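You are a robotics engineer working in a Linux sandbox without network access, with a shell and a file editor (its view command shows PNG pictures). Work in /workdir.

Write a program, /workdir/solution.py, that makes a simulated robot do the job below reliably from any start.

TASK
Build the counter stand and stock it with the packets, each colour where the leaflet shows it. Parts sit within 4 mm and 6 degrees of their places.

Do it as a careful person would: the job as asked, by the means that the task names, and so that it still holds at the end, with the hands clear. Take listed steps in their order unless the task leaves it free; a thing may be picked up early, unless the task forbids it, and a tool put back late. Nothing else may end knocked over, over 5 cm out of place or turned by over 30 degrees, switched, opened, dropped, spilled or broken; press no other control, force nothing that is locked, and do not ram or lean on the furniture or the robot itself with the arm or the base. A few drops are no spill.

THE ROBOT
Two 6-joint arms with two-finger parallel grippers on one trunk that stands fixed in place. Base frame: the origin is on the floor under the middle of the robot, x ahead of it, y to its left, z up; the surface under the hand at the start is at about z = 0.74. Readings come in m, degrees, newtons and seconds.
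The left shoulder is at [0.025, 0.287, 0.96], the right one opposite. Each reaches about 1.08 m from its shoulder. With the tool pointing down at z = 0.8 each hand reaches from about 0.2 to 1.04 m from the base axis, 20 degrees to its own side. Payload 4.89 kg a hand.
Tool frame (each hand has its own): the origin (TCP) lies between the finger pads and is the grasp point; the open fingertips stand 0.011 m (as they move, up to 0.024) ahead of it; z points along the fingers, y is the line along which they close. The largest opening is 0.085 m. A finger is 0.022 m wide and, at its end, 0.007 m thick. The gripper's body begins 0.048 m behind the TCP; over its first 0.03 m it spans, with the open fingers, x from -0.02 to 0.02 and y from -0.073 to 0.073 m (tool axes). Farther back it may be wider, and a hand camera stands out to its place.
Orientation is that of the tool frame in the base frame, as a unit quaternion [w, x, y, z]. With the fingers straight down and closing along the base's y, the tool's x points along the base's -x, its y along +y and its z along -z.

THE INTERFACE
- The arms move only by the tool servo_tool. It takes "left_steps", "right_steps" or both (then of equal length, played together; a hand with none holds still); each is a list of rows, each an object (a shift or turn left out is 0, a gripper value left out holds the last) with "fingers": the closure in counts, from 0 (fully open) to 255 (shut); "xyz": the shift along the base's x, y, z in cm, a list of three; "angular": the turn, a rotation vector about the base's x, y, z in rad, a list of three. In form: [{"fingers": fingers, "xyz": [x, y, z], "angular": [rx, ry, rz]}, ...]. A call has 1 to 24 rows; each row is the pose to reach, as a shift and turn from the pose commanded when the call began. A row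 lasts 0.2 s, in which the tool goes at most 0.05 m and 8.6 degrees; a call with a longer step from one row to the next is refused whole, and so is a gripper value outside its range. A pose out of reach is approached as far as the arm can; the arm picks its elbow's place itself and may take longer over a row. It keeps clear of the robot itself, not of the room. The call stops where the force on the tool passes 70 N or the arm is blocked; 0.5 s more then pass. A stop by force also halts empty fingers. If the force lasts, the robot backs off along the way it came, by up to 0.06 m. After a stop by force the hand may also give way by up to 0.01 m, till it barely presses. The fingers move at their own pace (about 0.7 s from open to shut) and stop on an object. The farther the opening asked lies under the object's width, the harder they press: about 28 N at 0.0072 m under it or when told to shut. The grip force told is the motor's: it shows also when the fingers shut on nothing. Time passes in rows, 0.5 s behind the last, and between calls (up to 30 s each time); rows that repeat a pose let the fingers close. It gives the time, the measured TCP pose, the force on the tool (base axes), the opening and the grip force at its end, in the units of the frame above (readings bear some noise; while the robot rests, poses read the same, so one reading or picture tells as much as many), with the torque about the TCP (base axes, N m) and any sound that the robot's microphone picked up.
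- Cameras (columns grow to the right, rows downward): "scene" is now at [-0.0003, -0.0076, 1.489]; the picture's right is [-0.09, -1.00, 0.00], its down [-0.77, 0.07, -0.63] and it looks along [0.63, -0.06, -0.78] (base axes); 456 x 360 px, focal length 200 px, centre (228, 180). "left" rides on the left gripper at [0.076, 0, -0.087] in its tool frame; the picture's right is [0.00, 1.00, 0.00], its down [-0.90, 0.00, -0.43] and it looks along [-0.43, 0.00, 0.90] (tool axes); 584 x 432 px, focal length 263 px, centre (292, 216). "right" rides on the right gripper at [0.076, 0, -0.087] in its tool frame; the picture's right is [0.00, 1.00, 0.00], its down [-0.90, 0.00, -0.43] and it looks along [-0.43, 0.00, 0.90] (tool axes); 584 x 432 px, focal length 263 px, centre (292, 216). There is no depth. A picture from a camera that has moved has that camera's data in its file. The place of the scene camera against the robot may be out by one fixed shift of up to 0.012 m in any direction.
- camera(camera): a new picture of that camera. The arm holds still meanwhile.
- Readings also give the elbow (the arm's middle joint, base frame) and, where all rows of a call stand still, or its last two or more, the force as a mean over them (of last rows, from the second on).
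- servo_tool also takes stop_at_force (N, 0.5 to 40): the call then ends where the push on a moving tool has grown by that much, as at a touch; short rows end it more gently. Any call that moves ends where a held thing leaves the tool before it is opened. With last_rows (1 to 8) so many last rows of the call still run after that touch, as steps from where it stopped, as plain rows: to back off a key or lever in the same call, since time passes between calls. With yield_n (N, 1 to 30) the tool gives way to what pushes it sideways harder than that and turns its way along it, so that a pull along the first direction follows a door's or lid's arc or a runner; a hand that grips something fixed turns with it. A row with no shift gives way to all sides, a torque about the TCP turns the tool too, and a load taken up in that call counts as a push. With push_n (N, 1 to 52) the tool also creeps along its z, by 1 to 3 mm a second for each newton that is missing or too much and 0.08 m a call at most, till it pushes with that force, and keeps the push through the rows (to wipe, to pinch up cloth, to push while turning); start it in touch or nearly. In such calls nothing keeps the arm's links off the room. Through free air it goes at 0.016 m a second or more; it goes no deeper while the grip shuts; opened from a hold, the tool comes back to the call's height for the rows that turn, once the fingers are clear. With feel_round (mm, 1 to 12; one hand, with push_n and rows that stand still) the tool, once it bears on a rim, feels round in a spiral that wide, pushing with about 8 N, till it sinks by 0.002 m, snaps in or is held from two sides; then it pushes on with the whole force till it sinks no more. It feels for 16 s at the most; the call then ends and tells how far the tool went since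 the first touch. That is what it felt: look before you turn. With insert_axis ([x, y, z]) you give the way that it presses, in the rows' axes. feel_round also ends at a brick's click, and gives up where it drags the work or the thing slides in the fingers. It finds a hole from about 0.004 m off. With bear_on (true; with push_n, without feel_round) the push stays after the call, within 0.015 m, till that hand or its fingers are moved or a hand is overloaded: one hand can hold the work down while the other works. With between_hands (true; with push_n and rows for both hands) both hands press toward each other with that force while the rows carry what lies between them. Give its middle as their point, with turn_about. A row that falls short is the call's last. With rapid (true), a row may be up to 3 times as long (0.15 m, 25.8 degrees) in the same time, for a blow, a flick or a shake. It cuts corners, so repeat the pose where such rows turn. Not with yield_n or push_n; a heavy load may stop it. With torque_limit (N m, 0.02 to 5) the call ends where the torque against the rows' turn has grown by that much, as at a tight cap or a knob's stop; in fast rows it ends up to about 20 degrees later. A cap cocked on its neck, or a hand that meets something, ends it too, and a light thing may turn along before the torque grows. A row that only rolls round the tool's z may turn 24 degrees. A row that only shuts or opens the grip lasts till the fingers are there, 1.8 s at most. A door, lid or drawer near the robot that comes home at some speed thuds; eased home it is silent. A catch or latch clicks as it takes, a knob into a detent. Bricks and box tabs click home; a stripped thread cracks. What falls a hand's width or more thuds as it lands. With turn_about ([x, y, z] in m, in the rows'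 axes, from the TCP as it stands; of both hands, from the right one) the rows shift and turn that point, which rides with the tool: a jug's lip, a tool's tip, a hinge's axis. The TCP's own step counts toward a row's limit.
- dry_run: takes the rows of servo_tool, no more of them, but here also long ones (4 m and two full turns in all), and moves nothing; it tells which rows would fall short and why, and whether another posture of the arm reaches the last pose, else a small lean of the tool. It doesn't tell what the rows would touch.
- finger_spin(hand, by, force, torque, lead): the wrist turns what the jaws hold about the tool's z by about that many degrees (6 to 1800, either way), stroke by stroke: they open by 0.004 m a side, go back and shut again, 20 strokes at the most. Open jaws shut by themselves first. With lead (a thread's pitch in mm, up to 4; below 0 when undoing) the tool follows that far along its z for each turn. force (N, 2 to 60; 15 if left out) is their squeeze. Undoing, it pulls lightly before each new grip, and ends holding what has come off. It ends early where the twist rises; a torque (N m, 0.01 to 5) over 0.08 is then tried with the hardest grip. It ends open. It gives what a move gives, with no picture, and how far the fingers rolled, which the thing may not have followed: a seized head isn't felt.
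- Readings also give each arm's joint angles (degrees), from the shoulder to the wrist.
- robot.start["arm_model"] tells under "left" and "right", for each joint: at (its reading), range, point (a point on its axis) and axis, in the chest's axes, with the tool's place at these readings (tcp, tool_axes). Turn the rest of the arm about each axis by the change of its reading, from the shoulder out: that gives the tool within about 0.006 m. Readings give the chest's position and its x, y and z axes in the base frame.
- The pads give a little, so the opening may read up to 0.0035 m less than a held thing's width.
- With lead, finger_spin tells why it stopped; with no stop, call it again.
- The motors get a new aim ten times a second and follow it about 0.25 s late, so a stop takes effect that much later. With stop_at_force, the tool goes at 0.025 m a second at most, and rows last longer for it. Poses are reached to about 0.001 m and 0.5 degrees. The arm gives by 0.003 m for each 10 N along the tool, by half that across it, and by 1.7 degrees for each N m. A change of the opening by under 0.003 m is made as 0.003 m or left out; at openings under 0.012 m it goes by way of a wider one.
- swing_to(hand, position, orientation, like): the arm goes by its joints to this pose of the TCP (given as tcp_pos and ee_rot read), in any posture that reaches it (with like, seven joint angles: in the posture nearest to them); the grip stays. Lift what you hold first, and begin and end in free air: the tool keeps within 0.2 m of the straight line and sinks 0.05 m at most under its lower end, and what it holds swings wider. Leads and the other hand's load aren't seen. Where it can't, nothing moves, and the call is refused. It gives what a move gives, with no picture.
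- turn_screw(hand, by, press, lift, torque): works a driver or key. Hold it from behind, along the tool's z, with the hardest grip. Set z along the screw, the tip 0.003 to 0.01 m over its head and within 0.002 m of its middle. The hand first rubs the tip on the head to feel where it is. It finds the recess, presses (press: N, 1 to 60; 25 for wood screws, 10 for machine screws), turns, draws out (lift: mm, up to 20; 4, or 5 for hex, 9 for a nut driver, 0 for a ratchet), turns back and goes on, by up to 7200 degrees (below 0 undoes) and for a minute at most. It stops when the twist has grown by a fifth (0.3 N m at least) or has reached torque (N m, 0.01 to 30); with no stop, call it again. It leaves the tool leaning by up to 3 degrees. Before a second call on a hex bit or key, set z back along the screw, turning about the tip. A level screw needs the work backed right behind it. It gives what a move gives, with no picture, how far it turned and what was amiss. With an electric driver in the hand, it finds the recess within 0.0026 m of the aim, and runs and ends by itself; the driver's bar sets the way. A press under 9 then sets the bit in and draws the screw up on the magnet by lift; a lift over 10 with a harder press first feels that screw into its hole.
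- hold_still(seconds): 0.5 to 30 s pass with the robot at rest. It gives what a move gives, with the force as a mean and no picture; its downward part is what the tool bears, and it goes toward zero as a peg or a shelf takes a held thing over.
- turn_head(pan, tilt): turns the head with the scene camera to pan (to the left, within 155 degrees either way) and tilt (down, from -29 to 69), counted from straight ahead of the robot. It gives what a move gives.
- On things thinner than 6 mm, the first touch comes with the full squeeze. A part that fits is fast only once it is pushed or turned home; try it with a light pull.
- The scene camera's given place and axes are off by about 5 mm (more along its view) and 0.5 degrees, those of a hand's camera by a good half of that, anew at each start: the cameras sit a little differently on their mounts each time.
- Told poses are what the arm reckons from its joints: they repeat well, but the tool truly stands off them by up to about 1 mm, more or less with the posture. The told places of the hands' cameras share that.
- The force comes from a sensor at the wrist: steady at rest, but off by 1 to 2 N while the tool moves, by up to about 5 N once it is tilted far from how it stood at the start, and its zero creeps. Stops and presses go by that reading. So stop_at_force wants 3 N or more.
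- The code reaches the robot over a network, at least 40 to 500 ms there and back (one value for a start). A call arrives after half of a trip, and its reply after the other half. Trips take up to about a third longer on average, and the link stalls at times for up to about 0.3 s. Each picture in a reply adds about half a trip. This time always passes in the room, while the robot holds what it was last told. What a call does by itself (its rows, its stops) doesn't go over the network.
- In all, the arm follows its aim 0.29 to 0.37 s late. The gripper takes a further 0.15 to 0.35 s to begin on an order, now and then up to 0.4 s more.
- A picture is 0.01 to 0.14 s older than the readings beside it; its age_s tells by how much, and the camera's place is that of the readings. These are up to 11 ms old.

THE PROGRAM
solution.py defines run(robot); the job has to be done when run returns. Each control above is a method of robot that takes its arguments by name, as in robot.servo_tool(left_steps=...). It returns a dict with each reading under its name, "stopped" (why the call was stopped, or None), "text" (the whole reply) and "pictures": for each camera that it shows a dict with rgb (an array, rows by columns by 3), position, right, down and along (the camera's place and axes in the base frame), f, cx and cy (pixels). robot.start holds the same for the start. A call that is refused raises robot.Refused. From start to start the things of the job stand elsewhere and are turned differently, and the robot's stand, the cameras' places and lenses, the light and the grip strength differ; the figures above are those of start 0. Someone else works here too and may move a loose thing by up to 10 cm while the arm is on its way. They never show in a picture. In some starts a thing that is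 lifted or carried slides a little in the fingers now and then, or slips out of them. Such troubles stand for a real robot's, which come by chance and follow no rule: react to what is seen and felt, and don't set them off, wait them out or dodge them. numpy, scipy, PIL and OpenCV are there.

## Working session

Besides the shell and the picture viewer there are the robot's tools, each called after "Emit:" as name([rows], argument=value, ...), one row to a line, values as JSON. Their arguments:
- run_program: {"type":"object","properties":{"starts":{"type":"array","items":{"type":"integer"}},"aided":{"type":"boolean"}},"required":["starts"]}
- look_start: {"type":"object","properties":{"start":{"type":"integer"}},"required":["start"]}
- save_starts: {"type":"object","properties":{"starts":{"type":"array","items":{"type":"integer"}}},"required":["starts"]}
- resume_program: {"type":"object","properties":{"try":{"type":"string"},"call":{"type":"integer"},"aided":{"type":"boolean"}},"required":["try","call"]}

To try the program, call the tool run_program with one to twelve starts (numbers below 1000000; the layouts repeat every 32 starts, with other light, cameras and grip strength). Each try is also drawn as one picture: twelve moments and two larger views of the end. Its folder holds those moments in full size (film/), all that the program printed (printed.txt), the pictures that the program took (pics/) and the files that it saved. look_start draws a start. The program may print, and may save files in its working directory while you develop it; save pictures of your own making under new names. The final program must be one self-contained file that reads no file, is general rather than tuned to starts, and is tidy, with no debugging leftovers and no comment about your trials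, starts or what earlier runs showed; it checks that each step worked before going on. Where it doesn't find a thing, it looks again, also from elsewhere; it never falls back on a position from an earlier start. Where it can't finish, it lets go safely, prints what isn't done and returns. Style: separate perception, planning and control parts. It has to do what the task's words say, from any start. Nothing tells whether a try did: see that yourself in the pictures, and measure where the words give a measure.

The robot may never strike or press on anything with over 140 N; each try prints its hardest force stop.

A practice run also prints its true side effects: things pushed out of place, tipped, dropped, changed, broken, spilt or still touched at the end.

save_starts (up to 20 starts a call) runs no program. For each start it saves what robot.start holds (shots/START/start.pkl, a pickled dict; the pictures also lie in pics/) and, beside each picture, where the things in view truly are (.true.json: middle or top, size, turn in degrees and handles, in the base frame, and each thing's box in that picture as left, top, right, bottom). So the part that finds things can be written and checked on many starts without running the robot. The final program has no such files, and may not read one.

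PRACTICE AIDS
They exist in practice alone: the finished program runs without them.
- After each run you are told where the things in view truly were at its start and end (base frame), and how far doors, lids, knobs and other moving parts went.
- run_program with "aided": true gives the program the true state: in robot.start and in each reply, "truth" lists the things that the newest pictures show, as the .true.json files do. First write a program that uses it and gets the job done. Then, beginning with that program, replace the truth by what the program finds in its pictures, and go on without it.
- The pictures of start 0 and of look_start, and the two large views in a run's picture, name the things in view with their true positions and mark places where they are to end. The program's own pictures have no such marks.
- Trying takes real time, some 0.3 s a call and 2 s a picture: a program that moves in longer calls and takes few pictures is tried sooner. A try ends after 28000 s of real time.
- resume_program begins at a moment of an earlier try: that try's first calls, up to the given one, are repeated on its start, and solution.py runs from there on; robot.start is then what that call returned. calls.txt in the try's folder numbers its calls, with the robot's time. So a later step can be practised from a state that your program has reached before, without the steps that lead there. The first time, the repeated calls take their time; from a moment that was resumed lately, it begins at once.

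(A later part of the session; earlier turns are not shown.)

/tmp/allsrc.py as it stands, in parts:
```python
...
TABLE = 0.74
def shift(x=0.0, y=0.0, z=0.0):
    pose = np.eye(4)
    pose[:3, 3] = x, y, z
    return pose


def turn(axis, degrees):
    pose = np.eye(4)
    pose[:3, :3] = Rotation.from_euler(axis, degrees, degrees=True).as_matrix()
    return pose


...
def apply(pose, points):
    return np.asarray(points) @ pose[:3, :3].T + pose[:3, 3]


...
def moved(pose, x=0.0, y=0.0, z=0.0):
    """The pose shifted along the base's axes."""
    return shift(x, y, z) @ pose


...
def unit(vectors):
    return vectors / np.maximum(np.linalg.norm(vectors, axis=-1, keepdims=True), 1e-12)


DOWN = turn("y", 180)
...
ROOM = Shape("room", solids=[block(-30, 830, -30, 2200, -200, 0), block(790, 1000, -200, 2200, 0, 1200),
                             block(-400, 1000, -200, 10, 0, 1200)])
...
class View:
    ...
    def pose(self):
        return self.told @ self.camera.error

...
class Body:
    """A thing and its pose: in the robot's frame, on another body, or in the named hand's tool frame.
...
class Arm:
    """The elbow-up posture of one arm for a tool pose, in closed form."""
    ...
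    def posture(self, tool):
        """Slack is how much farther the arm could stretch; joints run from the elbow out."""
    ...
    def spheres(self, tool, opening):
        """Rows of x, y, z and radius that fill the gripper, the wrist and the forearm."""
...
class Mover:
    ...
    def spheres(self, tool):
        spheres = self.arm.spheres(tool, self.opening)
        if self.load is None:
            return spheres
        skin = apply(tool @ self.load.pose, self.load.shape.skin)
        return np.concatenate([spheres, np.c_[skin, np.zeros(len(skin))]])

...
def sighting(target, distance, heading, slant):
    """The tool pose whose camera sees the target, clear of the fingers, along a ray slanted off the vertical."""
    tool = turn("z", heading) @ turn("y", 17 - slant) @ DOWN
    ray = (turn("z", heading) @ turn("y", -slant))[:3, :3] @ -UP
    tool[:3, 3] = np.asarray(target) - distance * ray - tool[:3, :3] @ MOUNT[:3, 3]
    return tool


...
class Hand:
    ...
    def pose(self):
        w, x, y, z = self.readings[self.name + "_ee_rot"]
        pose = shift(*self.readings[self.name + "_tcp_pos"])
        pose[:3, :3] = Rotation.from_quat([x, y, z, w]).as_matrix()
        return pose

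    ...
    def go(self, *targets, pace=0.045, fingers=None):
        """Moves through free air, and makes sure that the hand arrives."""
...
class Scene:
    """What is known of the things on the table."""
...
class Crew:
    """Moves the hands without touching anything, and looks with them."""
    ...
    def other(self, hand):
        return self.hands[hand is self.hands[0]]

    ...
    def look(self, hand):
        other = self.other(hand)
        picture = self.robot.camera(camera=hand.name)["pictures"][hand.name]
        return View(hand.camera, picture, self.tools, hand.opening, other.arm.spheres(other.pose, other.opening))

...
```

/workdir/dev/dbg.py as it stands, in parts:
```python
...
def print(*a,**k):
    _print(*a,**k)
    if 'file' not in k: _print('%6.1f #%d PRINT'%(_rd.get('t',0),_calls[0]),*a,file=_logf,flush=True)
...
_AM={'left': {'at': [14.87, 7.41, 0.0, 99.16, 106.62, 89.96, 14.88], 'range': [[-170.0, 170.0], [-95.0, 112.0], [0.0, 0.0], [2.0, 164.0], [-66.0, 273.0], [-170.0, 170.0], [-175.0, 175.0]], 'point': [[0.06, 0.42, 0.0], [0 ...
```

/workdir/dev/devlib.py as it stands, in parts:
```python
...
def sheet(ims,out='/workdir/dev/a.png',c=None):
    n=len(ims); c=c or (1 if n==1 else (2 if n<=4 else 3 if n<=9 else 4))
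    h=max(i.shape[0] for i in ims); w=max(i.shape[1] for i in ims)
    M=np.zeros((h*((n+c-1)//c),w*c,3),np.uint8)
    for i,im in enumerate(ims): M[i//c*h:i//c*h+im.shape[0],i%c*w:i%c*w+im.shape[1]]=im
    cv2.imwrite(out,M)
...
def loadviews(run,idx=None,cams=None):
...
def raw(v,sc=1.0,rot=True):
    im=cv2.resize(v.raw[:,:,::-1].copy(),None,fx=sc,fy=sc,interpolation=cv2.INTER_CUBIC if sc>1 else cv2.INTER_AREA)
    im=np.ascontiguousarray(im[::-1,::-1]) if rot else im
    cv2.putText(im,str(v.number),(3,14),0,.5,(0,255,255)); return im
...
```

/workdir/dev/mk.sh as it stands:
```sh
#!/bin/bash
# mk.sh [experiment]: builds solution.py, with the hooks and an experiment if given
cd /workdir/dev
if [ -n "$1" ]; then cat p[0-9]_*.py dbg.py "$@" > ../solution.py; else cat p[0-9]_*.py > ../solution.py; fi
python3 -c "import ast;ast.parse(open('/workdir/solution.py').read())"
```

```bash
cd /workdir/runs; sed -n 236,262p 014_start70/log.txt | cut -c1-330; sed -n 276,300p 014_start70/log.txt | cut -c1-250;  grep -E "^ *(115|116|117|119|127)\b" 014_start70/calls.txt | cut -c1-400
```

```text
 176.3 #102 MEASURE  
 176.3 #103    view 36 right
 176.3 #103    fit [36] 0.0s
 176.3 #103        shelf right (5.7 0.2 17.6 yaw -89.9 lean 15.2) by [ 0.23 -0.36  0.49  0.19 -0.44 -0.04] seen 284 m 0.93
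 181.2 #104   R 20 f None  (817.1 -163.1 875.0 yaw 90.4 lean 15.3) d [ 0.11 -0.38 -0.6 ] F [ 0.2 -0.1  0.5] w 74.0 g 24.6
 182.4 #105   R 3 f None  (816.9 -162.7 863.6 yaw 90.4 lean 15.3) d [-0.09  0.02 -1.  ] F [ 0.5 -0.3  0.4] w 74.0 g 24.7
 186.4 #106   L 12 f 0  (542.8 151.6 1011.8 yaw 0.4 lean 26.5) d [0.09 0.42 0.32] F [-0.5  0.5 -0.7] w 85.2 g 0.0
 189.3 #107   L 11 f 0  (624.4 -175.8 989.4 yaw 0.1 lean 48.2) d [-0.56  0.39  0.76] F [ 0.   1.2 -1.4] w 85.2 g 0.1
 189.3 #107 MEASURE  
 189.3 #108    view 37 right
 189.3 #109    view 38 left
 189.3 #109    fit [37, 38] 0.3s
 189.3 #109        shelf right (5.4 0.2 17.8 yaw -89.9 lean 15.2) by [-0.05 -0.27 -0.14  0.02 -0.21  0.01] seen 833 m 0.78
 189.3 #109        base  (754.7 -164.6 740.3 yaw 0.1 lean 0.1) by [-0.3   0.3  -0.34 -0.03 -0.11 -0.04] seen 510 m 0.93
 189.3 #109        shelf  (-16.5 0.9 48.2 yaw 0.2 lean 0.1) by [-0.04 -0.02  0.07  0.01  0.07  0.  ] seen 705 m 0.93
 190.8 #110   R 2 f None  (816.9 -162.9 863.7 yaw 90.5 lean 15.2) d [ 0.46 -0.08 -0.81] F [ 0.4 -0.2  0.4] w 74.0 g 24.4
 190.8 #110 SET_IN upper shelf
 193.5 #111   R 15 f None {'stop_at_force': 4} (816.8 -163.0 853.4 yaw 90.5 lean 15.2) d [ 0.36 -0.18 12.89] F [-0.1 -0.4  0.5] M [0.03, 0.0, 0.0] w 74.0 g 24.6 right hand out of reach, approached as far as the arm can: row 10 (row 10: the arm would meet the other arm; short by 0.003 m and 0.0 degrees)
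 194.6 #112   R 2 f None  (817.6 -163.2 869.7 yaw 90.5 lean 15.2) d [ 0.16 -0.38 13.3 ] F [ 0.5 -0.4  0. ] w 74.0 g 24.7
 198.9 #113   R 17 f None {'stop_at_force': 4} (817.5 -162.9 855.4 yaw 90.3 lean 15.2) d [ 0.06 -0.08 14.89] F [ 0.2 -0.2  0.7] M [-0.04, 0.05, 0.0] w 74.0 g 25.1
 200.0 #114   R 2 f None  (816.7 -161.9 873.1 yaw 90.5 lean 15.2) d [ 0.26 -0.08 14.7 ] F [ 0.2 -0.6 -0.1] w 74.0 g 24.7
 204.6 #115   R 18 f None {'stop_at_force': 4} (816.6 -161.9 855.2 yaw 90.5 lean 15.2) d [ 0.16 -0.08 14.69] F [ 0.1 -0.2  0.4] M [0.0, 0.01, 0.0] w 74.0 g 24.9
 205.7 #116   R 2 f None  (815.2 -162.7 873.2 yaw 90.5 lean 15.2) d [-0.24  0.12 15.  ] F [ 0.4 -0.5 -0.1] w 74.0 g 24.6
 210.3 #117   R 18 f None {'stop_at_force': 4} (815.5 -162.5 855.4 yaw 90.5 lean 15.2) d [ 0.06  0.32 14.89] F [ 0.1 -0.3  0.6] M [0.03, 0.02, 0.01] w 74.0 g 24.7
 211.4 #118   R 2 f None  (816.4 -163.9 873.7 yaw 90.5 lean 15.2) d [-0.04 -0.08 15.3 ] F [ 0.4 -0.2 -0.1] w 74.0 g 24.6
 216.2 #119   R 19 f None {'stop_at_force': 4} (816.3 -163.7 855.6 yaw 90.5 lean 15.2) d [-0.14  0.12 15.09] F [ 0.  -0.5  0.8] M [0.02, 0.01, 0.0] w 74.0 g 24.8
 217.3 #120   R 2 f None  (818.1 -161.9 874.0 yaw 90.5 lean 15.2) d [ 0.31 -0.42 15.4 ] F [0.5 0.  0. ] w 74.0 g 25.0
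 242.1 #128 WITHDRAW right
 243.6 #129   R 4 f None  (817.9 -165.0 913.1 yaw 90.5 lean 15.3) d [-0.1 -1.   0.5] F [ 0.4 -0.3  0. ] w 74.0 g 24.3
 243.6 #129 LINE_UP upper shelf
 243.6 #129 MEASURE  
 243.6 #130    view 39 right
 243.6 #130    fit [39] 0.0s
 243.6 #130        shelf right (5.4 0.2 17.9 yaw -89.9 lean 15.2) by [-0.   -0.09 -0.03  0.03  0.08 -0.01] seen 288 m 0.87
 245.0 #131   R 3 f None  (816.5 -163.7 876.3 yaw 90.5 lean 15.2) d [ 0.03 -0.78  0.76] F [ 0.  -0.5  0.4] w 74.0 g 25.0
 246.2 #132   R 3 f None  (816.4 -164.1 864.8 yaw 90.5 lean 15.2) d [-0.07 -1.18  0.26] F [0.3 0.  0.6] w 74.0 g 24.6
 248.4 #133   L 3 f 0  (685.6 -150.5 962.0 yaw 0.1 lean 48.2) d [-0.45 -0.34  0.85] F [-0.1  0.7 -1. ] w 85.2 g 0.2
 248.4 #133 MEASURE  
 248.4 #134    view 40 right
 248.4 #135    view 41 left
 248.4 #135    fit [40, 41] 0.3s
 248.4 #135        shelf right (5.4 0.2 17.8 yaw -89.9 lean 15.2) by [-0.    0.09  0.03 -0.02 -0.12  0.01] seen 808 m 0.78
 248.4 #135        base  (754.7 -164.8 740.5 yaw 0.1 lean 0.1) by [-0.01 -0.25  0.13  0.04 -0.05  0.  ] seen 323 m 0.87
 248.4 #135        shelf  (-16.4 0.7 48.3 yaw 0.3 lean 0.1) by [ 0.14 -0.12  0.11 -0.05 -0.05  0.05] seen 705 m 0.93
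 250.1 #136   R 2 f None  (816.5 -164.1 865.0 yaw 90.5 lean 15.2) d [ 0.26 -0.89  0.31] F [ 0.1 -0.1 -0.1] w 74.0 g 24.9
 250.1 #136 SET_IN upper shelf
 253.8 #137   R 15 f None {'stop_at_force': 4} (816.7 -163.8 842.3 yaw 90.5 lean 15.2) d [ 0.46 -0.59  1.61] F [ 0.1 -0.4  3.2] M [-0.08, 0.05, 0.03] w 74.0 g 25.0
 256.0 #138   R 8 f None {'stop_at_force': 18} (816.2 -163.5 840.5 yaw 90.3 lean 15.4) d [-0.04 -0.29  8.7 ] F [-2.5 -0.3 16.6] M [0.02, 0.2, -0.08] w 74.0 g 24.7
 257.1 #139   R 2 f None  (816.3 -163.6 840.6 yaw 90.3 lean 15.4) d [ 0.1 -0.1  0.1] F [ 0.4 -0.3  1.6] w 74.0 g 24.5
 257.1 #139 LEAVE upper shelf
 257.1 #139 LET_GO
 258.3 #140   R 1 f 0  (816.3 -163.6 840.6 yaw 90.3 lean 15.4) d [ 0.1 -0.1  0.1] F [ 0.1 -0.3  1.2] w 85.2 g 0.0
115 204.6 s servo_tool
116 205.7 s servo_tool
117 210.3 s servo_tool
119 216.2 s servo_tool
127 240.4 s servo_tool
```

```bash
cd /workdir/dev; cat > t.py <<'EOF'
exec(open('/workdir/dev/devlib.py').read())
exec([l for l in open('dbg.py') if l.startswith('_AM=')][0])
arms={n:Arm(_AM[n],[0,0,0.96]) for n in ('left','right')}
for run,i,dz in (('014:73',57,-0.014),('014:70',38,-0.0103),('014:70',41,-0.024)):
    V,_=loadviews(run,[i]); v=V[i]; T=dict(v.q['tools']); T['right']=moved(T['right'],z=dz)
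    a=arms['left'].spheres(T['left'],0.085); b=arms['right'].spheres(T['right'],0.03)
    D=cdist(a[:,:3],b[:,:3])-a[:,3:]-b[:,3]
    for k in np.argsort(D.ravel())[:4]:
        p,q=np.unravel_index(k,D.shape); print(run,i,'%.0f'%(D[p,q]*1000),p-len(a),q-len(b),a[p]*1000,b[q]*1000)
EOF
python3 t.py
```

```text
014:73 57 60 -2 -9 [ 516.92 -215.96 1198.83   60.  ] [ 562.74 -381.94 1198.81   52.  ]
014:73 57 63 -2 -10 [ 516.92 -215.96 1198.83   60.  ] [ 484.62 -387.86 1201.79   52.  ]
014:73 57 65 -12 -4 [ 653.43 -216.19 1131.32   22.  ] [ 787.   -230.57 1189.89   60.  ]
014:73 57 71 -11 -4 [ 643.15 -216.16 1140.81   22.  ] [ 787.   -230.57 1189.89   60.  ]
014:70 38 60 -33 -4 [ 626.25 -224.78  994.68    6.5 ] [ 715.42 -234.52 1083.93   60.  ]
014:70 38 60 -36 -4 [ 635.2  -221.79  990.41    3.5 ] [ 715.42 -234.52 1083.93   60.  ]
014:70 38 61 -32 -4 [ 618.81 -224.75 1001.35    6.5 ] [ 715.42 -234.52 1083.93   60.  ]
014:70 38 62 -26 -4 [ 596.46 -240.16 1021.43   12.  ] [ 715.42 -234.52 1083.93   60.  ]
014:70 41 26 -26 -4 [ 657.66 -214.86  994.03   12.  ] [ 714.76 -235.11 1071.54   60.  ]
014:70 41 27 -23 -4 [ 638.27 -213.12 1004.67   17.  ] [ 714.76 -235.11 1071.54   60.  ]
014:70 41 30 -12 -4 [ 642.77 -150.08 1058.07   22.  ] [ 714.76 -235.11 1071.54   60.  ]
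014:70 41 32 -22 -4 [ 622.21 -211.36 1019.04   17.  ] [ 714.76 -235.11 1071.54   60.  ]
```

```bash
cd /workdir/dev; cat > t.py <<'EOF'
exec(open('/workdir/dev/devlib.py').read())
exec([l for l in open('dbg.py') if l.startswith('_AM=')][0])
arms={n:Arm(_AM[n],[0,0,0.96]) for n in ('left','right')}
def more(n,T,o):
    A=arms[n]; J=A.posture(T).joints; e=J[0]; ac=unit((J[2]-J[1])); 
    sh=A.shoulder+0.138*ac; el=e+0.138*ac
    return np.r_[A.spheres(T,o),[(*(sh+s*(el-sh)),0.06) for s in (0.25,.5,.75,1)]]
for run,i,dz in (('014:73',57,-0.014),('014:70',38,-0.0103),('014:70',41,-0.024)):
    V,_=loadviews(run,[i]); v=V[i]; T=dict(v.q['tools']); T['right']=moved(T['right'],z=dz)
    a=more('left',T['left'],0.085); b=more('right',T['right'],0.03)
    D=cdist(a[:,:3],b[:,:3])-a[:,3:]-b[:,3]
    for k in np.argsort(D.ravel())[:3]:
        p,q=np.unravel_index(k,D.shape); print(run,i,'%.0f'%(D[p,q]*1000),p-len(a),q-len(b),a[p]*1000,b[q]*1000)
EOF
python3 t.py
```

```text
014:73 57 1 -7 -1 [ 488.68 -188.27 1168.17   60.  ] [ 396.08 -256.16 1204.76   60.  ]
014:73 57 7 -6 -1 [ 516.92 -215.96 1198.83   60.  ] [ 396.08 -256.16 1204.76   60.  ]
014:73 57 13 -8 -1 [ 460.45 -160.57 1137.52   60.  ] [ 396.08 -256.16 1204.76   60.  ]
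014:70 38 33 -6 -1 [ 444.04 -175.11 1150.9    60.  ] [ 360.41 -258.18 1248.56   60.  ]
014:70 38 59 -7 -1 [ 416.69 -146.55 1120.24   60.  ] [ 360.41 -258.18 1248.56   60.  ]
014:70 38 60 -37 -8 [ 626.25 -224.78  994.68    6.5 ] [ 715.42 -234.52 1083.93   60.  ]
014:70 41 26 -30 -8 [ 657.66 -214.86  994.03   12.  ] [ 714.76 -235.11 1071.54   60.  ]
014:70 41 27 -27 -8 [ 638.27 -213.12 1004.67   17.  ] [ 714.76 -235.11 1071.54   60.  ]
014:70 41 30 -16 -8 [ 642.77 -150.08 1058.07   22.  ] [ 714.76 -235.11 1071.54   60.  ]
```

```bash
cd /workdir/runs; grep -n -A3 -E "SQUEEZE (header|green packet|white packet|pink packet)" 014_start72/log.txt | cut -c1-150 | head -24; ls 014_start72 | head -3; cd ../dev; cat > e20.py <<'EOF'

def run(robot):
    scene=Scene(); crew=Crew(robot,scene); L,R=crew.hands
    h=min(crew.hands,key=lambda h:h.opening if h.readings[h.name+'_finger_force']>5 else 1); o=crew.other(h)
    scene.fixtures=[Body(ROOM,shift(0.3,-0.9,TABLE))]
    o.go(moved(o.pose,z=1.1-o.pose[2,3])); o.go(shift(0.5,0.5*o.side,1.1)@DOWN,fingers=0)
    h.go(moved(h.pose,z=1.05-h.pose[2,3]))
    T=shift(0.6,0.1*h.side,1.02)@turn('x',-50*h.side)@DOWN
    target=apply(T,[0,0,0.02])
    for roll in (0,150):
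        h.go(T@turn('z',roll*h.side))
        if roll==0: o.go(sighting(target,0.26,90*h.side,72))
        crew.look(o)
EOF
./mk.sh e20.py
```

```text
367: 294.6 #161 SQUEEZE header
368- 296.1 #162   R 1 f 255  (954.6 -265.8 791.6 yaw 90.0 lean 15.2) d [-0.49 -0.29  0.41] F [-0.1 -0.2  0.8] w 13.9 g 30.1
369- 298.1 #163   R 6 f None  (954.6 -265.4 831.4 yaw 90.0 lean 15.2) d [-0.49  0.11  0.21] F [ 0.1  0.3 -1. ] w 13.9 g 29.7
370- 298.1 #163 SET_DOWN 
--
392: 322.4 #173 SQUEEZE header
393- 324.0 #174   L 1 f 255  (508.1 61.8 786.2 yaw -90.1 lean 42.2) d [-0.38  0.31 -0.2 ] F [ 0.7 -0.5  0.6] w 13.9 g 29.1
394- 326.0 #175   L 6 f None  (507.7 61.7 826.3 yaw -90.1 lean 42.2) d [-0.78  0.21 -0.1 ] F [ 0.6 -0.1 -1.3] w 13.9 g 29.8
395- 326.0 #175 LINE_UP header
--
452: 366.1 #198 SQUEEZE green packet
453- 367.4 #199   R 1 f 99  (872.4 -180.0 769.3 yaw -0.1 lean 25.0) d [ 0.06 -0.6   0.28] F [0.5 1.1 0.7] w 57.1 g 11.7
454- 369.4 #200   R 6 f None  (872.2 -180.2 808.7 yaw -0.1 lean 25.0) d [-0.14 -0.8  -0.32] F [ 0.3  1.  -1.4] w 57.1 g 11.6
455- 369.4 #200 LINE_UP green packet at the back left
--
524: 420.1 #229 SQUEEZE green packet
525- 421.6 #230   R 1 f 99  (872.2 -265.6 767.7 yaw 4.1 lean 24.7) d [ 0.48 -0.49  0.34] F [ 0.2  0.8 -0.2] w 57.1 g 11.7
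526- 423.6 #231   R 6 f None  (872.0 -265.6 807.0 yaw 4.1 lean 24.7) d [ 0.28 -0.49 -0.36] F [ 0.1  1.4 -1.4] w 57.1 g 11.7
527- 423.6 #231 LINE_UP green packet at the back left
calls.txt
film
film.png
```

Emit:
resume_program(try="014_start72", call=175)

```text
start 72: the program crashed; ended at 329 s after 2 calls; force stops 0; side effects: stand header is still touched; picture: runs/015_start72/film.png
truly, at the start (base frame, m): stand base middle [0.805, 0.048, 0.761], turned -90.0 degrees; stepped side middle [0.76, 0.487, 0.791], turned -90.0 degrees; pocket shelf middle [0.82, 0.363, 0.751], turned 0.0 degrees; stepped side middle [0.76, 0.447, 0.791], turned -90.0 degrees; pocket shelf middle [0.842, 0.256, 0.751], turned 2.0 degrees; sign post middle [0.91, 0.447, 0.81], turned -90.0 degrees; header sign middle [0.955, -0.265, 0.774], turned -90.0 degrees; shop packet middle [0.509, -0.215, 0.749], turned -142.0 degrees; shop packet middle [0.879, -0.18, 0.753], turned -90.0 degrees; shop packet middle [0.712, -0.284, 0.753], turned -97.0 degrees; shop packet middle [0.797, -0.35, 0.753], turned -95.0 degrees; shop packet middle [0.674, -0.429, 0.75], turned -178.0 degrees; shop packet middle [0.797, -0.265, 0.753], turned -85.0 degrees; shop packet middle [0.879, -0.35, 0.753], turned -95.0 degrees; shop packet middle [0.797, -0.18, 0.753], turned -90.0 degrees; shop packet middle [0.879, -0.265, 0.753], turned -85.0 degrees
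truly, at the end (base frame, m): stand base middle [0.805, 0.047, 0.761], turned -90.0 degrees; stepped side middle [0.829, 0.164, 0.79], turned -90.0 degrees; pocket shelf middle [0.867, 0.047, 0.831], turned -91.0 degrees; sign post middle [0.925, 0.131, 0.82], turned -91.0 degrees; stepped side middle [0.827, -0.071, 0.79], turned -90.0 degrees; pocket shelf middle [0.789, 0.047, 0.796], turned 90.0 degrees; sign post middle [0.925, -0.039, 0.82], turned -90.0 degrees; header sign middle [0.508, 0.06, 0.81], turned -90.0 degrees; shop packet middle [0.509, -0.215, 0.749], turned -142.0 degrees; shop packet middle [0.879, -0.18, 0.753], turned -90.0 degrees; shop packet middle [0.712, -0.284, 0.753], turned -97.0 degrees; shop packet middle [0.797, -0.35, 0.753], turned -95.0 degrees; shop packet middle [0.674, -0.429, 0.75], turned -178.0 degrees; shop packet middle [0.797, -0.265, 0.753], turned -85.0 degrees; shop packet middle [0.879, -0.35, 0.753], turned -95.0 degrees; shop packet middle [0.797, -0.18, 0.753], turned -90.0 degrees
Traceback (most recent call last):
  File "solution.py", line 1868, in run
    o.go(moved(o.pose,z=1.1-o.pose[2,3])); o.go(shift(0.5,0.5*o.side,1.1)@DOWN,fingers=0)
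                                           ~~~~^^^^^^^^^^^^^^^^^^^^^^^^^^^^^^^^^^^^^^^^^^
  File "solution.py", line 1179, in go
    raise Setback(f"the {self.name} hand {stopped}")
<run_path>.Setback: the right hand stopped in row 6 (right hand): the arm was blocked (forearm on something outside); the commanded pose is now the measured one
```

Emit:
resume_program(try="014_start72", call=200)

```text
start 72: the program ran to its end; ended at 389 s after 9 calls; force stops 0; side effects: shop packet is still touched; picture: runs/016_start72/film.png
truly, at the start (base frame, m): stand base middle [0.805, 0.048, 0.761], turned -90.0 degrees; stepped side middle [0.76, 0.487, 0.791], turned -90.0 degrees; pocket shelf middle [0.82, 0.363, 0.751], turned 0.0 degrees; stepped side middle [0.76, 0.447, 0.791], turned -90.0 degrees; pocket shelf middle [0.842, 0.256, 0.751], turned 2.0 degrees; sign post middle [0.91, 0.447, 0.81], turned -90.0 degrees; header sign middle [0.955, -0.265, 0.774], turned -90.0 degrees; shop packet middle [0.509, -0.215, 0.749], turned -142.0 degrees; shop packet middle [0.879, -0.18, 0.753], turned -90.0 degrees; shop packet middle [0.712, -0.284, 0.753], turned -97.0 degrees; shop packet middle [0.797, -0.35, 0.753], turned -95.0 degrees; shop packet middle [0.674, -0.429, 0.75], turned -178.0 degrees; shop packet middle [0.797, -0.265, 0.753], turned -85.0 degrees; shop packet middle [0.879, -0.35, 0.753], turned -95.0 degrees; shop packet middle [0.797, -0.18, 0.753], turned -90.0 degrees; shop packet middle [0.879, -0.265, 0.753], turned -85.0 degrees
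truly, at the end (base frame, m): stand base middle [0.805, 0.047, 0.761], turned -90.0 degrees; stepped side middle [0.829, 0.164, 0.79], turned -90.0 degrees; pocket shelf middle [0.867, 0.047, 0.831], turned -91.0 degrees; stepped side middle [0.827, -0.071, 0.79], turned -90.0 degrees; pocket shelf middle [0.789, 0.047, 0.796], turned 90.0 degrees; header sign middle [0.924, 0.046, 0.899], turned -90.0 degrees; shop packet middle [0.509, -0.215, 0.749], turned -142.0 degrees; shop packet middle [0.601, -0.087, 1.009], turned 49.0 degrees; shop packet middle [0.712, -0.284, 0.753], turned -97.0 degrees; shop packet middle [0.797, -0.35, 0.753], turned -95.0 degrees; shop packet middle [0.674, -0.429, 0.75], turned -178.0 degrees; shop packet middle [0.797, -0.265, 0.753], turned -85.0 degrees; shop packet middle [0.879, -0.35, 0.753], turned -95.0 degrees; shop packet middle [0.797, -0.18, 0.753], turned -90.0 degrees; shop packet middle [0.879, -0.265, 0.753], turned -85.0 degrees; shop packet tray middle [0.825, -0.265, 0.747], turned -90.0 degrees
```

```bash
cd /workdir/dev; sed -i 's/o.go(shift(0.5,0.5\*o.side,1.1)@DOWN,fingers=0)/o.go(shift(0.5,0.3*o.side,1.1)@DOWN,fingers=0)/; s/T=shift(0.6,0.1\*h.side,1.02)/T=shift(0.6,0.1*h.side+0.15,1.02)/' e20.py; ./mk.sh e20.py
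```

```text
(no output)
```

Emit:
resume_program(try="014_start72", call=175)

```text
start 72: the program ran to its end; ended at 347 s after 9 calls; force stops 0; side effects: stand header is still touched; picture: runs/017_start72/film.png
truly, at the start (base frame, m): stand base middle [0.805, 0.048, 0.761], turned -90.0 degrees; stepped side middle [0.76, 0.487, 0.791], turned -90.0 degrees; pocket shelf middle [0.82, 0.363, 0.751], turned 0.0 degrees; stepped side middle [0.76, 0.447, 0.791], turned -90.0 degrees; pocket shelf middle [0.842, 0.256, 0.751], turned 2.0 degrees; sign post middle [0.91, 0.447, 0.81], turned -90.0 degrees; header sign middle [0.955, -0.265, 0.774], turned -90.0 degrees; shop packet middle [0.509, -0.215, 0.749], turned -142.0 degrees; shop packet middle [0.879, -0.18, 0.753], turned -90.0 degrees; shop packet middle [0.712, -0.284, 0.753], turned -97.0 degrees; shop packet middle [0.797, -0.35, 0.753], turned -95.0 degrees; shop packet middle [0.674, -0.429, 0.75], turned -178.0 degrees; shop packet middle [0.797, -0.265, 0.753], turned -85.0 degrees; shop packet middle [0.879, -0.35, 0.753], turned -95.0 degrees; shop packet middle [0.797, -0.18, 0.753], turned -90.0 degrees; shop packet middle [0.879, -0.265, 0.753], turned -85.0 degrees
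truly, at the end (base frame, m): stand base middle [0.805, 0.047, 0.761], turned -90.0 degrees; stepped side middle [0.829, 0.164, 0.79], turned -90.0 degrees; pocket shelf middle [0.867, 0.047, 0.831], turned -91.0 degrees; stepped side middle [0.827, -0.071, 0.79], turned -90.0 degrees; pocket shelf middle [0.789, 0.047, 0.796], turned 90.0 degrees; header sign middle [0.608, 0.243, 1.007], turned -130.0 degrees; shop packet middle [0.509, -0.215, 0.749], turned -142.0 degrees; shop packet middle [0.879, -0.18, 0.753], turned -90.0 degrees; shop packet middle [0.712, -0.284, 0.753], turned -97.0 degrees; shop packet middle [0.797, -0.35, 0.753], turned -95.0 degrees; shop packet middle [0.674, -0.429, 0.75], turned -178.0 degrees; shop packet middle [0.797, -0.265, 0.753], turned -85.0 degrees; shop packet middle [0.879, -0.35, 0.753], turned -95.0 degrees; shop packet middle [0.797, -0.18, 0.753], turned -90.0 degrees; shop packet middle [0.879, -0.265, 0.753], turned -85.0 degrees; stand parts tray middle [0.82, 0.365, 0.753], turned -90.0 degrees
```

```bash
cd /workdir/dev; cat > t.py <<'EOF'
exec(open('/workdir/dev/devlib.py').read())
ims=[]
for r in ('016:72','017:72'):
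    V,_=loadviews(r); ims+=[raw(v,1.2) for v in V.values()]
sheet(ims,c=2)
EOF
python3 t.py && echo ok
```

```text
ok
```

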